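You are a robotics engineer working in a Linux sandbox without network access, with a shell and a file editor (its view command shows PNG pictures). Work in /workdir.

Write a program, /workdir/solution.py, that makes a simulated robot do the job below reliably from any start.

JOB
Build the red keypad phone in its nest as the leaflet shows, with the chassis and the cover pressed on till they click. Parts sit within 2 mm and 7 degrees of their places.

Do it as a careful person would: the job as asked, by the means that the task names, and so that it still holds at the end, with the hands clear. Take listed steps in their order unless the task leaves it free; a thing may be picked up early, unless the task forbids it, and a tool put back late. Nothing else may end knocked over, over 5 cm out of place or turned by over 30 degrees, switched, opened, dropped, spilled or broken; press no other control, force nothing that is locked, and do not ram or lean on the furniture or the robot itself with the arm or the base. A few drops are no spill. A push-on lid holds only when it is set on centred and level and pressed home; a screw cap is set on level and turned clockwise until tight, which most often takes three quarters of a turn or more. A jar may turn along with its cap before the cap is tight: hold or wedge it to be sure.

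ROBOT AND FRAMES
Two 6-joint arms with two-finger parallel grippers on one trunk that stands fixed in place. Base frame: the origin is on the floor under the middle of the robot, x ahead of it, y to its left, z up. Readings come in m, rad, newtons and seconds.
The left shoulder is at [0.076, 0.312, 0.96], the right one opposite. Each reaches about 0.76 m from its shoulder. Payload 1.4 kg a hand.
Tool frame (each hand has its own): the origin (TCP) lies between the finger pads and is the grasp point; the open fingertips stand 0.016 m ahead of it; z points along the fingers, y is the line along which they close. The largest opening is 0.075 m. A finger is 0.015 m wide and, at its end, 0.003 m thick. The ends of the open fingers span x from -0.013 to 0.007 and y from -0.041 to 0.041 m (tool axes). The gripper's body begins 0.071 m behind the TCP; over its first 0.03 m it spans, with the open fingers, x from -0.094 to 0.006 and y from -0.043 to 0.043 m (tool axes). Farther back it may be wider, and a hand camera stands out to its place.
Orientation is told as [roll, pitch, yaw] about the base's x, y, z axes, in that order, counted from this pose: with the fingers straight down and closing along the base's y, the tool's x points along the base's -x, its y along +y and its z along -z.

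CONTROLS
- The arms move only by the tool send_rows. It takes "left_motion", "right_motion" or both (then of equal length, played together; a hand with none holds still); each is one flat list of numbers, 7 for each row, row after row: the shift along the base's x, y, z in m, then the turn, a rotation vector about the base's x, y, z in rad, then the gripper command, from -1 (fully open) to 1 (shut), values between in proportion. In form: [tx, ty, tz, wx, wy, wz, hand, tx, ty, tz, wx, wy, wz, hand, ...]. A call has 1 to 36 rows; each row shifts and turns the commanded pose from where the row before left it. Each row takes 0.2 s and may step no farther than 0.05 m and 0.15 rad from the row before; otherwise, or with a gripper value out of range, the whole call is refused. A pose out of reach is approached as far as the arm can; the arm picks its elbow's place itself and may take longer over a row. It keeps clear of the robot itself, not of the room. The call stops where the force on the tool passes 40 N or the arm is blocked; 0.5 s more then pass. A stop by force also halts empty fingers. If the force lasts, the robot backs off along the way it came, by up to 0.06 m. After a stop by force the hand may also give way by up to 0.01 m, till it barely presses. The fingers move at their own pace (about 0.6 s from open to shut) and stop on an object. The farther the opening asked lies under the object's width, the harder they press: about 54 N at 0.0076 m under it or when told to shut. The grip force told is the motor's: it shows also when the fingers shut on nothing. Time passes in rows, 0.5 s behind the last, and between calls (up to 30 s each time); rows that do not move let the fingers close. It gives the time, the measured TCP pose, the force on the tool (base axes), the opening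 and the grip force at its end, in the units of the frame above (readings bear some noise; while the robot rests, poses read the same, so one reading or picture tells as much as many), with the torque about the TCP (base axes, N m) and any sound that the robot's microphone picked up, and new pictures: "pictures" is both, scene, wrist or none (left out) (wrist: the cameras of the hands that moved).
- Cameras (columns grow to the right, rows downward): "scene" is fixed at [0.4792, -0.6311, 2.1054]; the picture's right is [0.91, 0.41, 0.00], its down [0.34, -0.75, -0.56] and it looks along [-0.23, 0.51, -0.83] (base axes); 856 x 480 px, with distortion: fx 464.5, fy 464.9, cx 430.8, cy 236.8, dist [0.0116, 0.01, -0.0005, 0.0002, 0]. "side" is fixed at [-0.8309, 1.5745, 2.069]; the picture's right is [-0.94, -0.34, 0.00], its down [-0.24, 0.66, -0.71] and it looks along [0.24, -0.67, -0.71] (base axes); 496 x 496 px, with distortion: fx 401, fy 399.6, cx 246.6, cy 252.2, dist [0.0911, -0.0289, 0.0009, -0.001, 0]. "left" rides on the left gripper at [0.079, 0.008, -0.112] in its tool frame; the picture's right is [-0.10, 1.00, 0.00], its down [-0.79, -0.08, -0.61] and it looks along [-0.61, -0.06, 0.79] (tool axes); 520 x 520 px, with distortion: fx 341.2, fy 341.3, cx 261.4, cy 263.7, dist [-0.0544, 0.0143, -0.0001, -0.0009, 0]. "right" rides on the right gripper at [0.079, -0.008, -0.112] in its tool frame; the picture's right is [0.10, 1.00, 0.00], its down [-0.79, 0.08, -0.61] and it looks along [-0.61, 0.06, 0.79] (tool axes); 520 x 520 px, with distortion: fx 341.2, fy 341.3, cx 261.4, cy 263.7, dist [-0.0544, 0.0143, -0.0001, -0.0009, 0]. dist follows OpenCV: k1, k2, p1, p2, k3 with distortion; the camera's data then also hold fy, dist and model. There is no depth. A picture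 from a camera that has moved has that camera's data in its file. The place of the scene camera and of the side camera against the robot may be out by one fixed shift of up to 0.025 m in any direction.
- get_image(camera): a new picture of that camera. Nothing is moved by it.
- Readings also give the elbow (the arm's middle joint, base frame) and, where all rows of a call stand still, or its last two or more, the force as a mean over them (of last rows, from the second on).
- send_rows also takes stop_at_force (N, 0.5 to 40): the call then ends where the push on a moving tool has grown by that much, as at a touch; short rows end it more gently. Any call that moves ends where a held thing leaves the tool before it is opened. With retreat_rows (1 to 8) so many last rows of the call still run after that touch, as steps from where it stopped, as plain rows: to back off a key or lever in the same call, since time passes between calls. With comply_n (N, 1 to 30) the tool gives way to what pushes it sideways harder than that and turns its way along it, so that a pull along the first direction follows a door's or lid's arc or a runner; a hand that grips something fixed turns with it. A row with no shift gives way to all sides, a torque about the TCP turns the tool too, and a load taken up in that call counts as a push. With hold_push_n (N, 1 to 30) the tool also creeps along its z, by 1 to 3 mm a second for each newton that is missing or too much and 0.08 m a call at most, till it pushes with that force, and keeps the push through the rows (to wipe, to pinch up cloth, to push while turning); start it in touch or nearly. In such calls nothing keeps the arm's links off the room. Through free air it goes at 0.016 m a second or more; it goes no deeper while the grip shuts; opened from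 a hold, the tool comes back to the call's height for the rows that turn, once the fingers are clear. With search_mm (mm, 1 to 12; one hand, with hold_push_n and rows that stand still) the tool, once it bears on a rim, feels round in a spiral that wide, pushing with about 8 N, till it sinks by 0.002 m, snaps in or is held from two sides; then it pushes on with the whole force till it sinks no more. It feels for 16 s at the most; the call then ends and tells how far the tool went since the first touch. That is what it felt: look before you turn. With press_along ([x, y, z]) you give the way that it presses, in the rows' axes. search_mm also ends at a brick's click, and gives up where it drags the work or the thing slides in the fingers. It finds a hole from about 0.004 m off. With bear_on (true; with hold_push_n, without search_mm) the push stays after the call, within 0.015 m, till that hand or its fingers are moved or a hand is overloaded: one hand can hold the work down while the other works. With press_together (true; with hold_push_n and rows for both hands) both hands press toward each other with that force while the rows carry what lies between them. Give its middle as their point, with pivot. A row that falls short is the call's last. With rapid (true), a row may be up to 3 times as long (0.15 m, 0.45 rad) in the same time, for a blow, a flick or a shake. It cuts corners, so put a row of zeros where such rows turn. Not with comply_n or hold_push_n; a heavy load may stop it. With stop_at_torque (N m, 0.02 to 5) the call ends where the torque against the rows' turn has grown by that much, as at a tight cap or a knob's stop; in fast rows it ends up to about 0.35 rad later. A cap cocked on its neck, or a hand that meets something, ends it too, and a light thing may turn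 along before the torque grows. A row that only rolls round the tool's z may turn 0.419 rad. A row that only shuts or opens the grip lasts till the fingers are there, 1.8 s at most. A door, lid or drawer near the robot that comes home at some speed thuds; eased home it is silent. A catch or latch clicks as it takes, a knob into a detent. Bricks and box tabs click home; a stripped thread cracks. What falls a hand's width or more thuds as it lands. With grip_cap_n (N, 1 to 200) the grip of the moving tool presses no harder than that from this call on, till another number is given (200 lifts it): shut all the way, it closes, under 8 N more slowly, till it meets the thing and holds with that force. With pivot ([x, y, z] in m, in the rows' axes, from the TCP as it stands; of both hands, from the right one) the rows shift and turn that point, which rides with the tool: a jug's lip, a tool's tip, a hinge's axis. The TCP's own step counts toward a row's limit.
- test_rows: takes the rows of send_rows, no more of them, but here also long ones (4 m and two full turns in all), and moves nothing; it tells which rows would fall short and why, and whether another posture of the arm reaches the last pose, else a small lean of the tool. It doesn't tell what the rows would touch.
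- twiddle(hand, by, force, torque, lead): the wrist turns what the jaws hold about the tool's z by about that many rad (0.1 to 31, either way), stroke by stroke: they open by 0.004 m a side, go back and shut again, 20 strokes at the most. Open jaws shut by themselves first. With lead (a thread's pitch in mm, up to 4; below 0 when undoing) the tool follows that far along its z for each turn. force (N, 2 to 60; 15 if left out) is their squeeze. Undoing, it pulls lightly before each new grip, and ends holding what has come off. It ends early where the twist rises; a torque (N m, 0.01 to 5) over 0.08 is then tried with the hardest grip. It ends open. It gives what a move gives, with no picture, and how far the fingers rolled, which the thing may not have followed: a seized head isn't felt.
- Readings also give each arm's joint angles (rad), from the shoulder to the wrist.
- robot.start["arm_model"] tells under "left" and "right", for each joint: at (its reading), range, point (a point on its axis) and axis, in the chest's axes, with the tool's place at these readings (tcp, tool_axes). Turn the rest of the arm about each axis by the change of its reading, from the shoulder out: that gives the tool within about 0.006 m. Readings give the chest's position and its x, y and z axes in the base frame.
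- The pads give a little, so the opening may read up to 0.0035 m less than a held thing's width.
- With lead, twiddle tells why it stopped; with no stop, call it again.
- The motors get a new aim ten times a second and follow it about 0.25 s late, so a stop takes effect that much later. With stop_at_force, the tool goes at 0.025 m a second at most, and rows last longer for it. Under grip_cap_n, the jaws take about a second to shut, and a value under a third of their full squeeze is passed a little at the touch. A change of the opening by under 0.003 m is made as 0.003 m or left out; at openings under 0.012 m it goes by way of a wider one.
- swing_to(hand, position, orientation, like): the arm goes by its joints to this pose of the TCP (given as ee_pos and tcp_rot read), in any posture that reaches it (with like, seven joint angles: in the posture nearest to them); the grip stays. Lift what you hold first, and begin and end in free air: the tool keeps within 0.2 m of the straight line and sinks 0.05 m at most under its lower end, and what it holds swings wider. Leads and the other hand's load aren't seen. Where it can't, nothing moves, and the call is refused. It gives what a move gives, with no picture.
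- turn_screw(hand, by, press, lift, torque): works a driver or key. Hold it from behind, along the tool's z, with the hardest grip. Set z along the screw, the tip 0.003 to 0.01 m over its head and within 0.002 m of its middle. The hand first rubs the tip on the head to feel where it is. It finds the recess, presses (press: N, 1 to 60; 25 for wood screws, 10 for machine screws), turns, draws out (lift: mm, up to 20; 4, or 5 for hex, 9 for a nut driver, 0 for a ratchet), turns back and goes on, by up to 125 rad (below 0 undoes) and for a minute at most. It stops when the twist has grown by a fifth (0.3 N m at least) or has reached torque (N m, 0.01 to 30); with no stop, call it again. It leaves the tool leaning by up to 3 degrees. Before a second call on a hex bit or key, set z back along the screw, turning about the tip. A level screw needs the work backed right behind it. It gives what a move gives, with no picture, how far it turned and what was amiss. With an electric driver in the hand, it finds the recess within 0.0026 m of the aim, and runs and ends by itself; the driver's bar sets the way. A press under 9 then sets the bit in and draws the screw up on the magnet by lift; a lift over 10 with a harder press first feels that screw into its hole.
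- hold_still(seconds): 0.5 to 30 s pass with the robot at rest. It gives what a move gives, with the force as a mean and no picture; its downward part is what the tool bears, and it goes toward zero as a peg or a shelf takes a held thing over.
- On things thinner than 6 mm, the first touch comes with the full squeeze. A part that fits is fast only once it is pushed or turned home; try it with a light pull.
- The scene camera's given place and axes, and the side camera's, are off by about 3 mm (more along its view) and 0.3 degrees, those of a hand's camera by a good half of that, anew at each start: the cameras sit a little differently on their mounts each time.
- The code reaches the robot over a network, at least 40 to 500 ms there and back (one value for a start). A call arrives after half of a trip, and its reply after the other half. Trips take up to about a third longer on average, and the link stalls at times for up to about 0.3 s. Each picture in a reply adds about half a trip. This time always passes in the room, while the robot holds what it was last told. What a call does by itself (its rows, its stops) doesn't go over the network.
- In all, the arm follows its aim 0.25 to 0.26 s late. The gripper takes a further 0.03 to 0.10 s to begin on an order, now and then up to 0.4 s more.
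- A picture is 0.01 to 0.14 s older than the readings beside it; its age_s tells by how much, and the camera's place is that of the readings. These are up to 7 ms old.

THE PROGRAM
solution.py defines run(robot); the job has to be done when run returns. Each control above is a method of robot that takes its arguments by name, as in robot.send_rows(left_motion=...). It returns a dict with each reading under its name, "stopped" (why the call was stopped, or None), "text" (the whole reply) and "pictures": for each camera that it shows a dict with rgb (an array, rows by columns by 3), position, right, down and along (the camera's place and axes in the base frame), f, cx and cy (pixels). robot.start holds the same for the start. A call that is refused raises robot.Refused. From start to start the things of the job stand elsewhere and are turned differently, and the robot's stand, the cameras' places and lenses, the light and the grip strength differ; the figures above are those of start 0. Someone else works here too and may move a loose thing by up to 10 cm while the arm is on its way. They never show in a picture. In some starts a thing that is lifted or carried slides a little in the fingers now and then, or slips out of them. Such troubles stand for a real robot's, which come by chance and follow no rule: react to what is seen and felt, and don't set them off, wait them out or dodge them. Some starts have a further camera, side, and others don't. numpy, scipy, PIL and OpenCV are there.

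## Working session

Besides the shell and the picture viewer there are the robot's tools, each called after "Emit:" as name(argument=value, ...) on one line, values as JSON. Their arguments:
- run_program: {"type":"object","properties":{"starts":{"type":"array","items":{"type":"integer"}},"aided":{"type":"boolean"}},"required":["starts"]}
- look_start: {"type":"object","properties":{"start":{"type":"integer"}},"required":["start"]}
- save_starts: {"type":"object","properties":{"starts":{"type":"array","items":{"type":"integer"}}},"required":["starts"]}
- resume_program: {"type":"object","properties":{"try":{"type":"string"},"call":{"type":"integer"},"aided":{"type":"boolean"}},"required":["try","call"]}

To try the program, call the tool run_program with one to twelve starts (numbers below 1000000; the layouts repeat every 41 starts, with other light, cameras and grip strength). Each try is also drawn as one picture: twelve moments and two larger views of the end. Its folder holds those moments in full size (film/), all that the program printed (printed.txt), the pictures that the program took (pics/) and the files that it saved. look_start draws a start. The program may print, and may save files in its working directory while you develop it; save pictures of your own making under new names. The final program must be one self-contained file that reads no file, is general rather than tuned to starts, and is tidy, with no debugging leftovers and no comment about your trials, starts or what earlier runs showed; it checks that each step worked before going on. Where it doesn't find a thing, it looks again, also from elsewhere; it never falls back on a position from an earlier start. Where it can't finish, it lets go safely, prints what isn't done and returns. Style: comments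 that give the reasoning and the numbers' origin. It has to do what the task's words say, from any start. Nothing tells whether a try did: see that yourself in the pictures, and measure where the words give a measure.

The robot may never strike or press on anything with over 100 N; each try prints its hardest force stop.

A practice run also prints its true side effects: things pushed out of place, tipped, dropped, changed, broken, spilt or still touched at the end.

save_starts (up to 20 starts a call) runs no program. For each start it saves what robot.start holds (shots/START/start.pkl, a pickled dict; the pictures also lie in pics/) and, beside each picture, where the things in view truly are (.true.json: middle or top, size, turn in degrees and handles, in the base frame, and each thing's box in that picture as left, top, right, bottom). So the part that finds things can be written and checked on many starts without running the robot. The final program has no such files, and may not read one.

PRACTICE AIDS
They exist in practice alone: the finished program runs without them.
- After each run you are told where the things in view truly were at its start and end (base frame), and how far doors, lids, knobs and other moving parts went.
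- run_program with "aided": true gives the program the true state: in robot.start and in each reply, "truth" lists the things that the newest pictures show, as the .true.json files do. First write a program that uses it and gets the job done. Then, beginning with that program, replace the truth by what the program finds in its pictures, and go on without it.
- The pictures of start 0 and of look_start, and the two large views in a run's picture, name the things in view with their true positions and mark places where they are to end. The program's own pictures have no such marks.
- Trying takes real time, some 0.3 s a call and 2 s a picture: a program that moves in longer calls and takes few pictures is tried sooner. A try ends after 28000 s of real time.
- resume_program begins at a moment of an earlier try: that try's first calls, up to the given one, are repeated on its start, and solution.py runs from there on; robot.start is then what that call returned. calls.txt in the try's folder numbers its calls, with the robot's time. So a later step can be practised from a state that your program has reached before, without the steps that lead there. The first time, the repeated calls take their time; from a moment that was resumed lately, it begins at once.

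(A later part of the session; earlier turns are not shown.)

```bash
cd /workdir && cat /tmp/bash_jobs.1000/4087381d3a44/stdout | tail -60 && wc -l src/*.py && cat src/70_job.py
```

```text
test car 040102 172 180 0 old [-0.0 -0.3  0.2] [-0.1 -0.3  0.1] [ 0.4 -0.3  0.9] [-0.1 -0.3 -0.0]
test car 040107 169 180 5 old [ 1.7  0.0  2.1] [ 0.1 -0.1  0.1] [ 0.2 -0.1  0.2] [-0.0 -0.1 -0.1]
test car 040112 194 180 15 old [ 0.2 -0.6 -0.5] [ 0.3 -0.6 -0.3] [ 0.3 -0.6 -0.3] [ 0.4 -0.6 -0.2]
test car 040117 185 180 5 old [ 0.3 -0.1  0.5] [ 0.2 -0.1  0.2] [ 0.3 -0.1  0.4] [ 0.1 -0.1  0.1]
test car 040121 198 90 25 old [ 0.6 -0.6 -0.6] [ 0.6 -1.6  0.1] [ 0.6 -0.2 -0.8] [ 0.6 -1.2 -0.1]
test car 04083 170 90 25 old [-0.2 -0.8 -4.1] [-0.1 -0.7 -2.1] [-0.1  0.1 -2.9] [-0.1 -0.2 -3.5]
test car 04084 132 180 0 old [ 0.4 -0.0  0.2] [ 0.4 -0.0  0.1] [ 0.8  0.0  0.9] [ 0.4 -0.0  0.2]
test car 04089 222 90 15 old [-0.1  0.3 -0.8] [ 0.0  0.1 -0.7] [ 0.0  0.1 -0.8] [ 0.0  1.0 -1.7]
test car 04090 191 180 0 old [-0.3  0.2 -1.0] [-0.4  0.2 -1.1] [ 0.0  0.2 -0.4] [-0.4  0.2 -1.2]
test car 048129 189 180 0 old [ 1.3  0.0  1.5] [ 0.1 -0.2 -0.3] [ 1.4  0.0  1.6] [ 0.1 -0.2 -0.3]
test car 048132 159 180 0 old [-0.1  0.2  0.6] [-0.6  0.2 -0.3] [-0.3  0.2  0.3] [-0.7  0.2 -0.4]
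test car 048133 186 90 25 old [ 0.1 -4.4  2.3] [ 0.1 -5.0  2.8] [ 0.1 -2.4  1.0] [ 0.1 -4.5  2.4]
test car 048134 188 180 0 old [ 1.5  0.0  1.4] [ 0.1 -0.1 -0.6] [ 0.8  0.0  0.6] [ 0.3 -0.1 -0.3]
test car 048137 126 180 0 old [ 0.1 -0.1  0.8] [ 0.0 -0.1  0.8] [ 0.5 -0.2  1.5] [-0.1 -0.1  0.5]
test car 048138 128 180 0 old [ 0.1 -0.1  0.2] [ 0.1 -0.1  0.1] [ 0.2 -0.1  0.4] [-0.1 -0.1 -0.2]
test car 048141 140 180 0 old [-0.1 -0.2  0.4] [-0.1 -0.2  0.4] [ 0.3 -0.2  1.1] [-0.2 -0.2  0.3]
test car 048142 159 180 0 old [ 0.0 -0.1  0.6] [-0.1 -0.1  0.4] [ 0.4 -0.1  1.2] [ 0.1 -0.1  0.8]
test car 048144 166 90 15 old [-0.1 -1.1  0.6] [-0.1 -2.2  1.8] [-0.1 -2.1  1.6] [-0.1 -1.5  1.0]
     7 src/00_head.py
    64 src/10_geom.py
    87 src/20_shapes.py
    51 src/25_models.py
   327 src/30_vision.py
   151 src/35_find.py
   300 src/40_arm.py
   266 src/50_world.py
   210 src/60_plan.py
   444 src/70_job.py
    16 src/90_run.py
  1923 total


# ----------------------------------------------------------------- the job

SEATED = (0.3, 0.3, 0, 0, 0, 0.4)       # a part has some play in its seat, and so has the phone in the nest
JUST_LEFT = (1, 1, 1.5, 2, 2, 2)        # in its seat or aslant on a wall
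HELD = (0.25, 0.2, 1, 2, 3, 2)          # along and across the jaws: a part slides down in them, or pivots between them
SIDES = ((1, 0), (-1, 0), (0, 1), (0, -1))
PECKS = 6
CLICK_TRAVEL = 0.7                      # mm that the chassis and the cover sink as they click
CLICK_PUSH = 34                         # N: push fits take up to 30 N, and the robot stops itself at 40


def in_jaws(grip, sizes):
    """The sizes of three shifts and three turns, changed between the jaws' axes and those of the held part."""
    return np.array(sizes)[[1, 0, 2, 4, 3, 5]] if grip.yaw % 180 else np.array(sizes)


class Job:
    """Picking, placing and pressing, each checked by the hand's camera."""

    def __init__(self, robot):
        self.world, self.doubtful = World(robot), set()
        self.arm, self.grip = None, None

    def seat_of(self, step):
        return self.world[step.host].frame @ flat_pose(*np.array(step.seat) * MM)

    def miss_of(self, step):
        """The part's place against its seat: shifts in mm and turns in degrees."""
        return step_between(self.seat_of(step), self.world[step.part].frame) / UNITS

    def pick(self, step, grip, exact):
        """Take the part; if exact, only at the grip's height."""
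        world, arm, part = self.world, grip.arm, self.world[step.part]
        root = part.chain()[-1]

        def look():
            edges = world.look(arm, root, part)
            share, alike = edges.agreement(part)[0], resemblance(edges.view, world.known, part)
            note('pick ', arm.miss(part.frame @ grip.hold), edges.agreement(part), alike)
            if share < 0.3 or alike < 0.25:
                raise Lost(part)

        world.make_way(arm)
        world.attend(arm, root)
        opening = min(grip.width + 0.012, FULL_OPENING)
        arm.travel(raised(part.frame @ grip.hold, 0.025), opening)
        look()
        if not arm.clears_body(part.frame @ grip.hold):
            raise Trouble(f'the {part.name} lies too near the robot')
        arm.adjust(raised(part.frame @ grip.hold, part.shape.high[0, 2] + 0.002))
        look()
        thin, narrow = step.tip < 0, min(grip.width + 7 * MM, FULL_OPENING - 3.3 * MM)
        for attempt in range(6):
            if exact:
                arm.reach(part.frame @ grip.hold, (2, 1.2, 2))
                for least in (5, 2, 2):
                    arm.settle(part.frame @ grip.hold, narrow, (1.2, 1.0, 0.7), least)
                    look()
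                    if (np.abs(arm.miss(part.frame @ grip.hold)) < (2.2, 2, 1.3)).all():
                        break
                if (np.abs(arm.miss(part.frame @ grip.hold)) > 4).any():
                    break
            else:
                # Where the ground is near, the fingertips simply go down till they meet it.
                for _ in range(3):
                    arm.reach(raised(part.frame @ grip.hold, -(2.5 + attempt) * MM), (1.2, 1.4, 0.5), 6)
                    arm.relax()
                    look()
                    if np.abs(arm.miss(part.frame @ grip.hold)[:2]).max() < 2.2:
                        break
            # Fingers that shut all the way can flip a thin part, so they stop 3 mm short of its width.
            height, lying, unsure = arm.hand.place[2, 3], part.place, part.doubt / UNITS
            arm.fingers(grip.width - 3 * MM if thin else 0, 6, grip_cap_n=step.squeeze)
            # The jaws centre the part and lift it a little, the more if the hand has risen as they shut.
            # A thin part often jumps up with one edge as they touch.
            rise, held = max(0, arm.hand.place[2, 3] - height) / MM, inverse(arm.hand.place) @ part.frame
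            held[1, 3] = 0
            doubt = in_jaws(grip, (0.5, 1.5, 0.7 + rise / 2, 8, 1, 1) if thin else (0.4, 1, 0.7 + rise / 2, 1, 1, 2))
            # Where its height was not known, neither was its place along the line of sight.
            if unsure[2] > 0.5 and not thin:
                doubt = np.maximum(doubt, unsure)
            part.lay(raised(arm.hand.place @ held, (0.3 + rise / 2) * MM), doubt, part.host)
            edges = world.look(arm, root, part)
            held = inverse(arm.hand.place) @ part.frame
            off = step_between(inverse(grip.hold), held) / UNITS
            slant = abs(in_jaws(grip, step_between(lying, part.place))[3]) * grip.width / MM if thin else 0
            note('held ', off, 'slant', slant, edges.agreement(part), 'opening', (arm.opening - grip.width) / MM, arm.reply[arm.side + '_grip_force'], truth(part))
            # Too high, the fingers hold too little of it; too low, they stand on the walls of its seat.
            level = min(-1.0, step.tip + 0.6) < off[2] - slant / 2 < (1.6 - min(0, step.tip + 1.6)) + 0.1 * attempt
            if -(2 if thin else 3.8) * MM < arm.opening - grip.width < 0.8 * MM and slant < 2.2 + 0.5 * attempt and (level or not exact):
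                held[1, 3] = 0
                part.put(held, in_jaws(grip, HELD), arm.hand)
                arm.load, arm.load_width = part, arm.opening
                return
            arm.fingers(narrow if exact else opening, 3)
            part.put(lying, np.maximum(unsure, (1, 1, 0.1, 0.1, 0.1, 3)), part.host)
            look()
        raise Trouble(f'the fingers get no hold on the {part.name}')

    def swing(self, part):
        """Push a part round with the shut fingertips, if it lies too near or too far for the fingers to close across it."""
        world, root = self.world, part.chain()[-1]
        for arm in world.arms.values():
            world.make_way(arm)
        self.arm, way, after = plan_swing(world, part)
        arm, planned = self.arm, inverse(part.frame)
        note('swing', arm.side, way[0][:3, 3] / MM, way[-1][:3, 3] / MM, turn_of(way[0][:3, :3] @ DOWN) / DEG, after[:2, 3] / MM, yaw_of(after) / DEG, truth(part))
        world.attend(arm, root)
        arm.travel(raised(way[-1], 0.03), 0)
        # So near the trunk the robot's base may hide the part, whose place is known from the last search.
        with suppress(Lost):
            world.look(arm, root, part)
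        shift = part.frame @ planned
        arm.reach(raised(shift @ way[0], 0.012), (2, 2, 2), 4)
        for frame in way[:2]:
            arm.reach(shift @ frame, (2.5, 2.5, 1.5), 3)
        for frame in way[2:]:
            # Bearing down would pin the part to the ground, so the hand gives way upward.
            arm.adjust(raised(shift @ frame, max(0, (arm.read - arm.aim)[2, 3] - 3 * MM)), pictures='none')
            note('  at ', arm.miss(shift @ frame), (arm.aim - arm.read)[:3, 3] / MM)
        arm.adjust(raised(shift @ way[-3], 0.03), pictures='none')
        part.lay(shift @ after, FALLEN, part.host)
        world.refind(arm, part)
        note('swung', part.frame[:3, 3] / MM, yaw_of(part.frame) / DEG, truth(part))

    def let_go(self, arm, place, doubt, host):
        """Open the fingers a little and rise clear of the part."""
        part, arm.load = arm.load, None
        part.lay(place, doubt, host)
        arm.fingers(arm.load_width + 0.0055, 3, pictures='none')
        arm.rise(0.018, pictures='none')

    def set_down(self, arm, stage):
        """Leave the held part on the bench by the nest, for another grip."""
        world, part, nest = self.world, arm.load, self.world['nest']
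        world.attend(arm, nest)
        arm.travel(raised(stage, 0.018) @ inverse(part.place))
        # The hand may hide the nest here; it can do without, as the bench is found by touch.
        with suppress(Lost):
            world.look(arm, nest, part)
        for depth in np.arange(3, 16, 3) * MM:
            arm.adjust(raised(stage, -depth) @ inverse(part.place), pictures='none')
            note('stage', step_between(stage, part.frame) / UNITS, truth(part))
            if part.frame[2, 3] > BENCH_Z - depth + 2.5 * MM:
                break
        arm.relax()
        self.let_go(arm, flat_pose(*part.frame[:2, 3], BENCH_Z, yaw_of(part.frame)), (2, 2, 0.3, 0.3, 0.3, 5), nest)
        arm.fingers(min(arm.opening + 0.02, FULL_OPENING), 2)
        if is_large(part):
            world.set_apart(part, part.frame)
        else:
            edges = world.look(arm, nest, part)
            note('staged', step_between(part.expected, part.place) / UNITS, edges.agreement(part), truth(part))
            part.put(part.place, (1.5, 1.5, 0.1, 0.1, 0.1, 3), nest)

    def insert(self, step, arm):
        """Lower the held part into its seat and let go; True if it was seen to sink in.

        The soft arm comes down up to 1 mm off its aim, and a pocket has 0.6 mm of play.
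        So a part that stays on the wall is lifted, looked at and lowered anew.
        """
        world, part, nest = self.world, arm.load, self.world['nest']

        def goal(height):
            return raised(self.seat_of(step), height * MM) @ inverse(part.place)

        def look(word):
            edges = world.look(arm, nest, part)
            note(word, self.miss_of(step), 'slid', step_between(part.expected, part.place) / UNITS, edges.agreement(part), truth(part))
            return self.miss_of(step)

        world.attend(arm, nest)
        arm.travel(goal(18))
        look('over ')
        # Beside a small part the fingertips come to stand on the pocket's wall; pictures tell heights to 0.9 mm.
        standing = 0 if is_large(part) else step.wall - arm.fingertips(inverse(part.place))[:, 2].min() / MM
        deep = np.clip(standing + 0.9, 1.2, step.wall - 0.6)
        for peck in range(PECKS):
            for _ in range(3):
                arm.reach(goal(step.wall + 2.5 - min(step.tip, 0)), (0.7, 0.7, 1.2), 20)
                if np.abs(look('hover')[:2]).max() < 1.4:
                    break
            arm.lower(goal(0), deep)
            miss = look('down ')
            aside = np.abs(miss[:2]).max() + abs(miss[5]) * DEG * part.shape.size.max() / 4 / MM
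            sank = miss[2] < deep and aside < 1.8
            # If it twice rests high yet true to its seat, it is the fingers that keep it up.
            if sank or (peck and aside < 0.3 + 0.15 * peck and miss[2] < step.wall + 2):
                break
        arm.relax()
        self.let_go(arm, raised(part.frame, -miss[2] * MM), JUST_LEFT, world[step.host])
        return sank

    def drop_in(self, step, arm):
        """Hold the card just over its holder and let it fall the last 4 mm: the fingers don't fit in."""
        world, part, nest = self.world, arm.load, self.world['nest']

        def goal(clearance):
            hand = self.seat_of(step) @ inverse(part.place)
            return raised(hand, self.seat_of(step)[2, 3] + (step.wall + clearance) * MM - arm.fingertips(hand)[:, 2].min())

        world.attend(arm, nest)
        arm.travel(goal(14))
        world.look(arm, nest, part)
        arm.reach(goal(3), (1, 1, 1), 2)
        # The holder leaves 0.5 mm of play, and the hand comes to rest that near in one step of ten.
        for within in np.linspace(0.3, 0.8, 14):
            world.look(arm, nest, part)
            miss = self.miss_of(step)
            note('hover', miss, arm.miss(goal(1.6)), 'slid', step_between(part.expected, part.place) / UNITS, truth(part))
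            if np.abs(miss[:2]).max() < within + 0.05 and abs(miss[5]) < 3 * within and arm.miss(goal(1.6))[2] < 2:
                break
            arm.reach(goal(1.6), (within, within, 1.5), 80)
        self.let_go(arm, raised(part.frame, -miss[2] * MM), JUST_LEFT, world[step.host])

    def side_views(self, step, grip):
        """Two views of a seat, 0.1 m apart: one alone can't tell a raised part from a shifted one."""
        world, arm, part, views = self.world, grip.arm, self.world[step.part], []

        # The fingertips pass 10 mm over the part, even if it lies on a wall.
        height = max(0.018, part.shape.size[2] + (step.wall + 10 - step.tip) * MM)

        def aside(offset):
            return self.seat_of(step) @ flat_pose(0, 0, height, grip.yaw * DEG) @ flat_pose(0.01, offset, 0, -grip.yaw * DEG) @ grip.hold

        offsets = [0] + [offset for offset in np.linspace(-0.08, 0.08, 17) if arm.room(aside(offset)) > 0.01]
        low, high = min(offsets), max(offsets)
        world.make_way(arm)
        world.attend(arm, world['nest'])
        for offset in (max(low, min(-0.05, high - 0.1)), min(high, max(0.05, low + 0.1))):
            arm.travel(aside(offset), straight=np.linalg.norm(step_between(arm.hand.place, aside(offset))) < 0.2)
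            views.append(world.look(arm, world['nest'], part).view.pin(part.host))
        return views

    def is_seated(self, step, views, sank):
        """Tell whether the part lies flat in its seat, or aslant on one of the walls."""
        world, part, seat = self.world, self.world[step.part], flat_pose(*np.array(step.seat) * MM)
        size, wall = part.shape.size[:2], step.wall * MM
        ways = [seat] + [nudged(seat, np.r_[1.3 * MM * np.array(side), wall / 2, np.arcsin(wall / size[::-1] * [side[1], -side[0]]), 0])
                         for side in SIDES]
        # The errors of models and fits grow with a part's size; a small part's rim is true to 0.3 mm.
        trials, slack = [], np.interp(size.max(), [0.02, 0.12], [0.3, 0.8])
        for number, way in enumerate(ways):
            part.put(way, (1, 1, 0.1 + 0.4 * slack, *(slack * MM / size[::-1] / DEG), 3), world[step.host])
            slide_to_fit(views, world.known, part)
            found = fit_views(views, world.known, [part], (3.01, 2.5, 2), [part], 0.6)
            # A part that was seen to sink in most likely lies flat, so a slant has to fit clearly better.
            favour = (0.15 if sank else 0.03) * (number == 0)
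            trials.append((np.mean([edges.agreement(part, 0.6)[0] for edges in found] or 0) + favour, part.place))
        share, place = max(trials, key=lambda trial: trial[0])
        part.put(place, (1.5, 1.5, 0.7, 3, 3, 4), part.host)
        miss, alike = self.miss_of(step), max(resemblance(view, world.known, part) for view in views)
        # How high its highest corner is, less the 0.3 degrees that a fit's tilt may be out.
        lift = miss[2] + np.maximum(np.abs(miss[[4, 3]]) - 0.3, 0) * DEG @ size / 2 / MM
        note('rest ', miss, 'lift', lift, np.array([trial[0] for trial in trials]) * 10, alike, truth(part))
        if share < 0.3 or alike < 0.25:
            raise Lost(part)
        if lift > 0.55 * step.wall or np.abs(miss[:2]).max() > 1.6 or abs(miss[5]) > 6:
            return False
        part.put(seat @ flat_pose(*miss[:2] * MM, 0, miss[5] * DEG), SEATED, part.host)
        return True

    def touch(self, arm, axes, point):
        """Shut the fingers and set their tips lightly on a point; returns the hand's pose for it."""
        nest = self.world['nest']
        spot = inverse(nest.frame) @ pose(axes, point - fingertip(axes))
        arm.travel(raised(nest.frame @ spot, 0.014), straight=True, pictures='none')
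        arm.fingers(0, 6, grip_cap_n=20)
        self.world.look(arm, nest)
        arm.reach(raised(nest.frame @ spot, 0.003), (1.2, 1.2, 1.5))
        arm.adjust(raised(nest.frame @ spot, -0.002), pictures='none')
        note('touch', arm.miss(nest.frame @ spot))
        return nest.frame @ spot

    def nudge(self, step, arm, side):
        """Push a part that lies aslant on a wall off it; side (x, y) tells which. False if out of reach.

        A fingertip on its top would slide sooner than the part, and an upright finger would stop
        at the wall. Leaning, the fingers' flat ends make a ramp that reaches over the wall.
        """
        world, part, nest = self.world, self.world[step.part], self.world['nest']
        half, heading = np.abs(side) @ part.shape.size[:2] / 2, np.arctan2(-side[1], -side[0])
        # The ramp's foot goes 2 mm lower than the raised edge, so the ramp meets it 5.5 mm ahead.
        level = part.shape.high[0, 2] + (step.wall - 2) * MM
        start = half + (max(0, self.miss_of(step)[:2] @ side) + 8) * MM

        def ramp(axes, distance, height=0.0):
            return self.seat_of(step) @ pose(axes, [*np.multiply(side, distance), level + height] - fingertip(axes))

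        ways = [(other, axes) for other in world.arms.values()
                for axes in (tool_axes(heading, 20 * DEG), tool_axes(heading + np.pi, -20 * DEG))]
        rooms = [min(0.15, *(other.room(ramp(axes, distance, height), 0.4) for distance, height in ((start, 0.045), (0, 0))))
                 for other, axes in ways]
        if max(rooms) < 0.03:
            return False
        arm, axes = ways[np.argmax([room + 0.05 * (room > 0.03 and way[0] is arm) for room, way in zip(rooms, ways)])]
        world.make_way(arm)
        world.attend(arm, nest)
        arm.travel(ramp(axes, start, 0.016), np.clip(np.abs(side[::-1]) @ part.shape.size[:2] - 0.005, 0, 0.03))
        world.look(arm, nest)
        arm.reach(ramp(axes, start, 0.004), (1.5, 1.5, 1.5))
        arm.fingers(None, 1)
        world.look(arm, nest)
        arm.reach(ramp(axes, start), (1.2, 0.9, 0.7), 20)
        note('ramp', np.array(side), arm.side, arm.miss(ramp(axes, start)), truth(part))
        for _ in range(12):
            arm.creep(ramp(axes, half - 0.002))
            note('  at ', step_between(ramp(axes, half), arm.hand.place)[3:] / DEG, arm.miss(ramp(axes, half)), np.array(arm.reply[arm.side + '_force']))
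            if abs(arm.miss(ramp(axes, half - 0.002))[0]) < 3:
                break
        arm.relax()
        arm.adjust(ramp(axes, start, 0.005), pictures='none')
        arm.rise(0.018, pictures='none')
        return True

    def press(self, step):
        """Press a part with the shut fingertips, harder and harder; True if it clicks and stays down."""
        arm, part = self.grip.arm, self.world[step.part]
        arm.sounds.clear()
        # First over the card holder, which is nearest to the middle, then toward each end.
        for along in (-2.7, -30, 30):
            self.touch(arm, (part.frame @ self.grip.hold)[:3, :3], apply(part.frame, [along * MM, 0, part.shape.size[2]]))
            start, push = arm.aim, 0
            while not arm.sounds and push < CLICK_PUSH and start[2, 3] - arm.aim[2, 3] < 0.14:
                # The arm gives about 2 mm for each newton, so these steps come up to the push from below.
                deeper = raised(arm.aim, -np.clip((CLICK_PUSH + 1 - push) * 1.5 * MM, 0.004, 0.016))
                reply = arm.send(line(arm.aim, deeper, 0.008) + [deeper] * 2, pictures='none')
                push = np.inf if reply['stopped'] else reply[arm.side + '_force'][2]
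                note('push ', push, (start - arm.aim)[2, 3] / MM)
            arm.send(line(arm.aim, raised(start, 0.025), 0.02), pictures='none')
            arm.strain = np.zeros(6)
            if arm.sounds:
                break
        arm.fingers(FULL_OPENING, 3, pictures='none')
        note('pressed', arm.sounds, truth(part))
        # Over a part that stands proud it may click, but pops off again once the push is gone.
        if not arm.sounds or 'pop' in arm.sounds:
            return False
        part.put(flat_pose(0, 0, (step.seat[2] - CLICK_TRAVEL) * MM), SEATED, part.host)
        return True

    def see_home(self, step, sank):
        """Check a part that has been let go at its seat, and nudge it in if need be; True if it lies there."""
        part, tried = self.world[step.part], []
        # A thin part is hard to take out again, so it is nudged for longer.
        for nudges_left in reversed(range(3 if step.tip > 0 else 7)):
            if self.is_seated(step, self.side_views(step, self.grip), sank):
                return True
            # It is on the wall that it is shifted toward and that it rises toward.
            miss = self.miss_of(step)
            toward = miss[:2] + np.array([-miss[4], miss[3]]) * DEG * part.shape.size[:2] / (step.wall * MM)
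            for side in sorted(SIDES, key=lambda side: 0.5 * tried.count(side) - toward @ side) * bool(nudges_left):
                tried.append(side)
                if self.nudge(step, self.grip.arm, side):
                    break
        # If it hasn't stirred for pushes from all sides, more likely the pictures err than that it is caught.
        if step.tip < 0 and np.abs(miss[:2]).max() < 2.5:
            self.doubtful.add(step.part)
            part.put(flat_pose(*np.array(step.seat) * MM), SEATED, part.host)
            return True
        return False

    def is_home(self, step):
        """Whether a part that lies about at its seat is in it, or can be nudged in."""
        miss, seat = self.miss_of(step), self.seat_of(step)
        if np.abs(miss[:2]).max() > 4 or abs(miss[5]) > 15:
            return False
        self.grip = next((grip for grip in fitting_grips(self.world, step, seat) if allowed(self.world, grip, seat)), self.grip)
        self.arm = self.grip.arm
        return self.see_home(step, sank=False)

    def fit_part(self, step, failed):
        """One try at bringing a part from where it lies into its seat; True if it lies there afterwards."""
        part, (grip, stage) = self.world[step.part], plan(self.world, step, self.seat_of(step), failed)
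        if grip is None:
            self.swing(part)
            return False
        self.arm, self.grip = grip.arm, grip
        note('grip', *name_of(grip), 'direct' if stage is None else 'staged')
        failed.append(name_of(grip))
        # Fingers that go down too far beside a part on a riser or on the phone would take that along.
        self.pick(step, grip, exact=stage is None or crowding(self.world, part, grip, part.frame) < -1.5)
        failed.clear()
        if stage is not None:
            self.set_down(grip.arm, stage)
            return False
        return self.see_home(step, sank=(self.drop_in if step.part == 'test card' else self.insert)(step, grip.arm))

    def unload(self, arm):
        if arm.load:
            self.set_down(arm, min(stages(self.world, arm.load), key=lambda stage: awkwardness(self.grip, stage)))

    def recover(self, step, trouble):
        """Get the hand clear and empty, and find again what was lost."""
        world, arm = self.world, self.arm
        note('TROUBLE', trouble, truth(world[step.part]))
        self.unload(arm)
        arm.rise(0.02, pictures='none')
        if isinstance(trouble, Lost) and trouble.thing.name in KITS:
            world.find(trouble.thing, [], [arm])
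        if isinstance(trouble, Lost) and trouble.thing is world[step.part]:
            world.refind(arm, trouble.thing)

    def seat(self, step):
        """Get a part into its seat from wherever it lies, and whatever happens to it on the way."""
        failed, trouble, self.arm = [], None, None
        for attempt in range(10):
            try:
                if trouble:
                    self.recover(step, trouble)
                # A part that has slipped over its seat may well have fallen into it.
                unchecked, trouble = attempt == 0 or isinstance(trouble, Lost), None
                if unchecked and self.is_home(step) or self.fit_part(step, failed):
                    return
            except Trouble as new_trouble:
                if self.arm is None or trouble and not isinstance(new_trouble, Lost):
                    raise
                trouble = new_trouble
        raise Trouble(f'the {step.part} does not go into its seat')

    def assemble(self, step):
        """Do one step of the leaflet. What won't stay pressed on comes off again, and the parts under it are seen to."""
        for tries_left in (2, 1, 0):
            self.seat(step)
            if step.part not in CLICKING or self.press(step):
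                return
            if tries_left:
                self.pick(step, self.grip, exact=True)
                self.unload(self.grip.arm)
                for earlier in CLICKING[step.part]:
                    self.seat(earlier)
        raise Trouble(f'the {step.part} does not click home')

    def withdraw(self):
        """Leave nothing in the fingers, and take both hands away from the work."""
        world = self.world
        for arm in world.arms.values():
            with suppress(Trouble):
                self.unload(arm)
        for arm in world.arms.values():
            with suppress(Trouble):
                world.make_way(arm)
```

```bash
cd /workdir && cat src/40_arm.py
```

```text
# -------------------------------------------------------------------- arms

DOWN = np.diag([-1.0, 1.0, -1.0])       # the tool's axes at roll = pitch = yaw = 0
JOINTS = [0, 1, 3, 4, 5, 6]             # the third of the seven readings is no joint
FULL_OPENING = 0.075
FINGER_END = 16.3                       # mm ahead of the TCP, where the fingertips touch
TRAVEL_Z = BENCH_Z + 0.065              # the TCP's height between places: the tips pass 20 mm over the phone
# How far a joint's command runs ahead before the joint follows (friction, and play in the base joint).
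SLACK = np.array([6.0, 9.0, 5.5, 5.0, 4.5, 4.0]) * 1e-3
STEADY_BEND = 0.7                       # with its elbow straighter than this (rad) the hand wanders by some mm
MOST_LAG = 0.008                        # a command this far beyond an obstacle presses with about 4 N


class Trouble(Exception):
    """A step didn't work."""


class Lost(Trouble):
    """A thing is not where it was, or has left the fingers."""

    def __init__(self, thing):
        super().__init__(f'the {thing.name} is not where it was')
        self.thing = thing


def tool_axes(yaw, lean=0.0):
    """Fingers down, closing along y at yaw 0, and leaning away from the camera about the closing axis."""
    return turn([0, 0, yaw]) @ turn([0, -lean, 0]) @ DOWN


def fingertip(axes):
    """From the TCP to where the shut fingers first touch a level top: their flat end, or its edge."""
    ends = np.array([[6, 0, FINGER_END], [-6.3, 0, FINGER_END]]) * MM @ axes.T
    return ends[ends[:, 2] < ends[:, 2].min() + 0.7 * MM].mean(0)


def raised(frame, height):
    return flat_pose(0, 0, height) @ frame


def line(start, end, pace, least=1):
    """Frames from start (left out) to end, at most pace metres and 0.12 rad apart."""
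    shift, swing = end[:3, 3] - start[:3, 3], turn_of(end[:3, :3] @ start[:3, :3].T)
    count = max(least, int(np.ceil(max(np.linalg.norm(shift) / pace, np.linalg.norm(swing) / 0.12))))
    return [pose(turn(swing * share) @ start[:3, :3], start[:3, 3] + shift * share)
            for share in np.arange(1, count + 1) / count]


class Arm:
    """One arm: its kinematics, its readings, and where its hand truly is."""

    def __init__(self, robot, side):
        self.robot, self.side = robot, side
        start, model = robot.start, robot.start['arm_model'][side]
        chest = pose(np.array(start['chest axes']).T, start['chest position'])
        self.zero, self.limits = np.array(model['at'])[JOINTS], np.array(model['range'])[JOINTS]
        self.pivots = apply(chest, np.array(model['point'])[JOINTS])
        axes = np.array(model['axis'])[JOINTS] @ chest[:3, :3].T
        self.axes = axes / np.linalg.norm(axes, axis=1, keepdims=True)
        self.tool = chest @ pose(nearest_turn(np.array(model['tool_axes']).T), model['tcp'])
        self.hand = Thing(side + ' hand', None, np.eye(4))
        self.error = np.zeros(6)
        self.note(start)
        picture = start['pictures'][side]
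        lens = pose(nearest_turn(np.c_[picture['right'], picture['down'], picture['along']]), picture['position'])
        self.camera = Thing(side + ' camera', None, inverse(self.read) @ lens, SURE, self.hand)
        self.cast = np.zeros(3)
        self.aim, self.grip, self.strain, self.adrift = self.read, -1.0, np.zeros(6), False
        self.load, self.load_width, self.sounds = None, 0.0, set()

    def forward(self, joints):
        """The tool's frame at these joint angles, and its motion per joint (shift over turn)."""
        frame, axes, pivots = np.eye(4), [], []
        for axis, pivot, rotation in zip(self.axes, self.pivots, turn(self.axes * (joints - self.zero)[:, None])):
            axes.append(frame[:3, :3] @ axis)
            pivots.append(apply(frame, pivot))
            frame = frame @ pose(rotation, pivot - rotation @ pivot)
        frame = frame @ self.tool
        return frame, np.c_[np.cross(axes, frame[:3, 3] - pivots), axes].T

    def solve(self, frame):
        """The joint angles for a tool frame, elbow up, or None if it is out of reach."""
        joints = np.array([0, 0.7, 1.4, 0.8, np.pi / 2, 0])
        heading = np.arctan2(*(frame[:2, 3] - self.pivots[0, :2])[::-1])
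        joints[0] = heading * self.axes[0, 2]
        rest = self.forward(joints)
        joints[5] = wrapped(yaw_of(frame) - yaw_of(rest[0])) * np.sign(rest[1][5, 5])
        for _ in range(25):
            now, motion = self.forward(joints)
            miss = np.r_[frame[:3, 3] - now[:3, 3], turn_of(frame[:3, :3] @ now[:3, :3].T)]
            if np.abs(miss).max() < 1e-5:
                return joints
            step = motion.T @ np.linalg.solve(motion @ motion.T + 1e-6 * np.eye(6), miss)
            joints = np.clip(joints + step * min(1, 0.5 / np.abs(step).max()), *self.limits.T)
        return None

    def room(self, frame, bend=STEADY_BEND):
        """How far (rad) the joints stay from their limits and the elbow from this bend, at a true pose."""
        joints = self.solve(self.read_of(frame))
        if joints is None:
            return -1.0
        return min((joints - self.limits[:, 0]).min(), (self.limits[:, 1] - joints).min(), (joints[2] - bend) / 2)

    # The hand's error against its reading is nearly constant in the upright plane of the arm.

    def plane(self, frame):
        return turn([0, 0, np.arctan2(*(frame[:2, 3] - self.pivots[0, :2])[::-1])])

    def true_of(self, read, sign=1):
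        plane, error = self.plane(read), sign * self.error
        return pose(turn(plane @ error[3:]) @ read[:3, :3], read[:3, 3] + plane @ error[:3])

    def read_of(self, true):
        return self.true_of(true, -1)

    def learn_error(self, read):
        plane, true = self.plane(read), self.hand.place
        self.error = np.r_[(true[:3, 3] - read[:3, 3]) @ plane, turn_of(true[:3, :3] @ read[:3, :3].T) @ plane]

    def note(self, reply):
        self.reply, self.opening = reply, reply[self.side + '_opening']
        self.joints = np.array(reply[self.side + '_joint angles'])[JOINTS]
        self.read = pose(Rotation.from_euler('xyz', reply[self.side + '_tcp_rot']).as_matrix() @ DOWN,
                         reply[self.side + '_ee_pos'])
        self.hand.place = self.true_of(self.read)

    def rows(self, aims):
        """The rows that lead through these frames, and the frame that they end at."""
        rows, end = [], self.aim
        for aim in aims:
            # The robot takes rows to 0.1 mm, so the running sum is kept of the rounded ones.
            row = np.round(np.r_[aim[:3, 3] - end[:3, 3], turn_of(aim[:3, :3] @ end[:3, :3].T)], 4)
            end = pose(turn(row[3:]) @ end[:3, :3], end[:3, 3] + row[:3])
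            rows += row.tolist() + [self.grip]
        return {self.side + '_motion': rows}, end

    def send(self, aims, opening=None, **options):
        """Command these frames, one a row, and return the last reply."""
        if opening is not None:
            self.grip = float(np.clip(1 - 2 * opening / FULL_OPENING, -1, 1))
        for first in range(0, len(aims), 36):
            rows, end = self.rows(aims[first:first + 36])
            reply = self.robot.send_rows(**{**rows, 'pictures': 'wrist' if first + 36 >= len(aims) else 'none', **options})
            self.note(reply)
            self.sounds |= {sound for sound in ('snap', 'click', 'pop') if sound in reply['text'].partition('heard:')[2]}
            halted = bool(reply['stopped']) or 'out of reach' in reply['text']
            self.aim, self.strain, self.adrift = (self.read, np.zeros(6), True) if halted else (end, self.strain, self.adrift)
            # The pads give by up to 3.5 mm; fingers that come closer, or as close as told, are empty.
            empty = max(self.load_width - 4 * MM, (1 - self.grip) / 2 * FULL_OPENING + 0.5 * MM)
            if self.load and ('left the tool' in reply['text'] or self.opening < empty):
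                part, self.load = self.load, None
                part.put(part.frame, SURE)
                raise Lost(part)
            if halted:
                # The arm was still moving then, so the picture and the readings don't agree.
                self.reply = {**reply, 'pictures': {}}
                break
        return reply

    def clears_body(self, *targets):
        """Whether the robot lets the arm go to these true poses, and 8 mm nearer to its trunk."""
        aims, joints = [], self.joints
        for target in targets:
            inward = target[:3, 3] * [-1, -1, 0]
            end = self.solve(self.read_of(flat_pose(*0.008 * inward / np.linalg.norm(inward)) @ target))
            if end is None:
                return False
            aims += [self.forward(joints + (end - joints) * share)[0] for share in (1 / 3, 2 / 3, 1)]
            joints = end
        return 'body' not in self.robot.test_rows(**self.rows(aims)[0])['text']

    def view(self):
        if self.side not in self.reply['pictures']:
            self.fingers(None, 1)
        picture = self.reply['pictures'].get(self.side) or self.robot.get_image(camera=self.side)['pictures'][self.side]
        view = View(picture, self.camera, self.opening)
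        view.cast, view.read = self.cast, self.read
        return view

    def route(self, target):
        """Frames up to the travel height, across by the joints, and down to the true pose target."""
        end = self.read_of(target)
        if np.linalg.norm(step_between(self.aim, end) * [1, 1, 0, 0.03, 0.03, 0.03]) < 0.02:
            return line(self.aim, end, 0.02)
        level = TRAVEL_Z - self.error[2]
        up, over = (raised(frame, max(0, level - frame[2, 3])) for frame in (self.aim, end))
        first, last = self.solve(up), self.solve(over)
        if first is None:
            up, first = self.aim, self.joints
        if last is None:
            raise Trouble('it is out of reach')
        count = int(max(np.linalg.norm(over[:3, 3] - up[:3, 3]) / 0.036,
                        (np.abs(last - first) @ [1, 0, 0.3, 0.5, 0.5, 1]) / 0.125)) + 2
        frames = line(self.aim, up, 0.015) if up[2, 3] > self.aim[2, 3] else []
        for share in np.arange(1, count + 1) / count:
            frame = self.forward(first + (last - first) * share)[0]
            frame = raised(frame, max(0, level - frame[2, 3]))
            frames += line(frames[-1] if frames else self.aim, frame, 0.045)
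        return frames + (line(over, end, 0.015, 2) if over[2, 3] > end[2, 3] else [])

    def travel(self, target, opening=None, straight=False, **options):
        """Go to the true pose target: by way of the travel height, or straight."""
        aims = line(self.aim, self.read_of(target), 0.025) if straight else self.route(target)
        before, after = (self.solve(frame) for frame in ([self.aim] + aims)[-2:])
        self.strain = np.zeros(6) if before is None or after is None else np.clip((after - before) / SLACK / 2, -1, 1)
        adrift, self.adrift = self.adrift, False
        self.send(aims + aims[-1:], opening, **options)
        if adrift and not self.adrift:
            # After a halt the robot's aim is known to a centimetre only. In free air it leads the hand by the slack.
            self.aim = flat_pose(*self.forward(self.joints)[1][:3] @ (self.strain * SLACK)) @ self.read

    def adjust(self, target, opening=None, **options):
        """A small move of the hand to the true pose target.

        A joint that is to move against the way it is strained gets its slack added, so that
        all joints set off together and the hand goes straight.
        """
        lag = np.clip(self.aim[:3, 3] - self.read[:3, 3], -MOST_LAG, MOST_LAG)
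        frames = pose(self.aim[:3, :3], self.read[:3, 3] + lag), self.read_of(target), self.read
        commanded, wanted, now = joints = [self.solve(frame) for frame in frames]
        if any(angles is None for angles in joints):
            return self.send(line(self.aim, self.read_of(target), 0.01, 2), opening, **options)
        way = wanted - now
        want = np.tanh(way / 0.002)
        taken_up = 0.7 * (want - self.strain) * np.abs(want)
        self.strain = self.strain + taken_up / 0.7
        start = commanded + taken_up * SLACK
        count = 1 + int(np.linalg.norm(target[:3, 3] - self.hand.place[:3, 3]) / 0.004 + np.abs(way).max() / 0.08)
        aims = [self.forward(start + way * share)[0] for share in np.arange(1, count + 1) / count]
        # A picture is a little older than the readings, so the hand rests for a row before one.
        return self.send(aims + aims[-1:] * ('pictures' not in options), opening, **options)

    def fingertips(self, frame):
        """The corners of the fingers' ends, with the hand at this frame."""
        return apply(frame, [[x * 6 * MM, y * self.opening / 2, FINGER_END * MM] for x in (-1, 1) for y in (-1, 1)])

    def miss(self, target):
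        """How far (mm) the hand is from a true pose: along and across its jaws, and in height."""
        off = self.hand.place[:3, 3] - target[:3, 3]
        across = target[:3, 1]
        return np.array([off @ np.cross(across, [0, 0, -1]), off @ across, off[2]]) / MM

    def creep(self, target, opening=None):
        """One small step toward the true pose target.

        Each new aim leaves the soft arm some 0.5 mm off at random. Correcting that in full would
        only add to it, so a step makes up for less than half of the miss, and for 1.5 mm at most.
        """
        shift, swing = 0.4 * (target - self.hand.place)[:3, 3], 0.4 * turn_of(target[:3, :3] @ self.hand.place[:3, :3].T)
        shift[:2] /= max(1, np.linalg.norm(shift[:2]) / (1.5 * MM))
        lag = np.clip((self.aim - self.read)[:3, 3] + shift, -MOST_LAG, MOST_LAG)
        self.send([pose(turn(swing) @ self.aim[:3, :3], self.read[:3, 3] + lag)], opening, pictures='none')

    def reach(self, target, within, tries=12):
        """Move until the readings put the hand within so many mm of the target."""
        for number in range(tries):
            if np.linalg.norm(step_between(self.hand.place, target) / UNITS) > (5 if number else 2.5):
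                self.adjust(target, pictures='none')
            else:
                self.creep(target)
            if (np.abs(self.miss(target)) < within).all():
                break

    def settle(self, target, opening, within, least):
        """The same in at least so many steps, with the fingers working by 3 mm at about this opening.

        Moving fingers shake the joints loose, and the hand then sinks or rises by up to 3 mm to
        where it is in balance. So that is done now, and not when they close on a part.
        """
        for number in range(1, 30):
            self.creep(target, opening + 3.2 * MM * (self.opening < opening + 1.6 * MM))
            if number >= least and (np.abs(self.miss(target)) < within).all():
                break

    def lower(self, target, deep):
        """Feel the way down to the true pose target; under deep (mm) over it, a stop is taken for the bottom.

        What lands on a wall bears on it with some 2 N only, and the next steps slide it off.
        """
        lowest, stalled = np.inf, 0
        for _ in range(40):
            self.creep(raised(target, (self.miss(target)[2] - 3.5) * MM))
            height, bearing = self.miss(target)[2], (self.read - self.aim)[2, 3] > MOST_LAG - 2.5 * MM
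            lowest, stalled = (height, 0) if height < lowest - 0.3 else (lowest, stalled + bearing)
            note('   low', self.miss(target), (self.aim - self.read)[:3, 3] / MM) if CONFIG.get('lows') else None
            if height < 0.5 or stalled >= (2 if height < deep else 10):
                break

    def rise(self, height, **options):
        return self.adjust(raised(self.hand.place, height), **options)

    def relax(self):
        """Take the strain off the joints, so that none breaks loose later."""
        self.strain = np.zeros(6)
        self.send([self.read], pictures='none')

    def fingers(self, opening, rows, **options):
        return self.send([self.aim] * rows, opening, **options)
```

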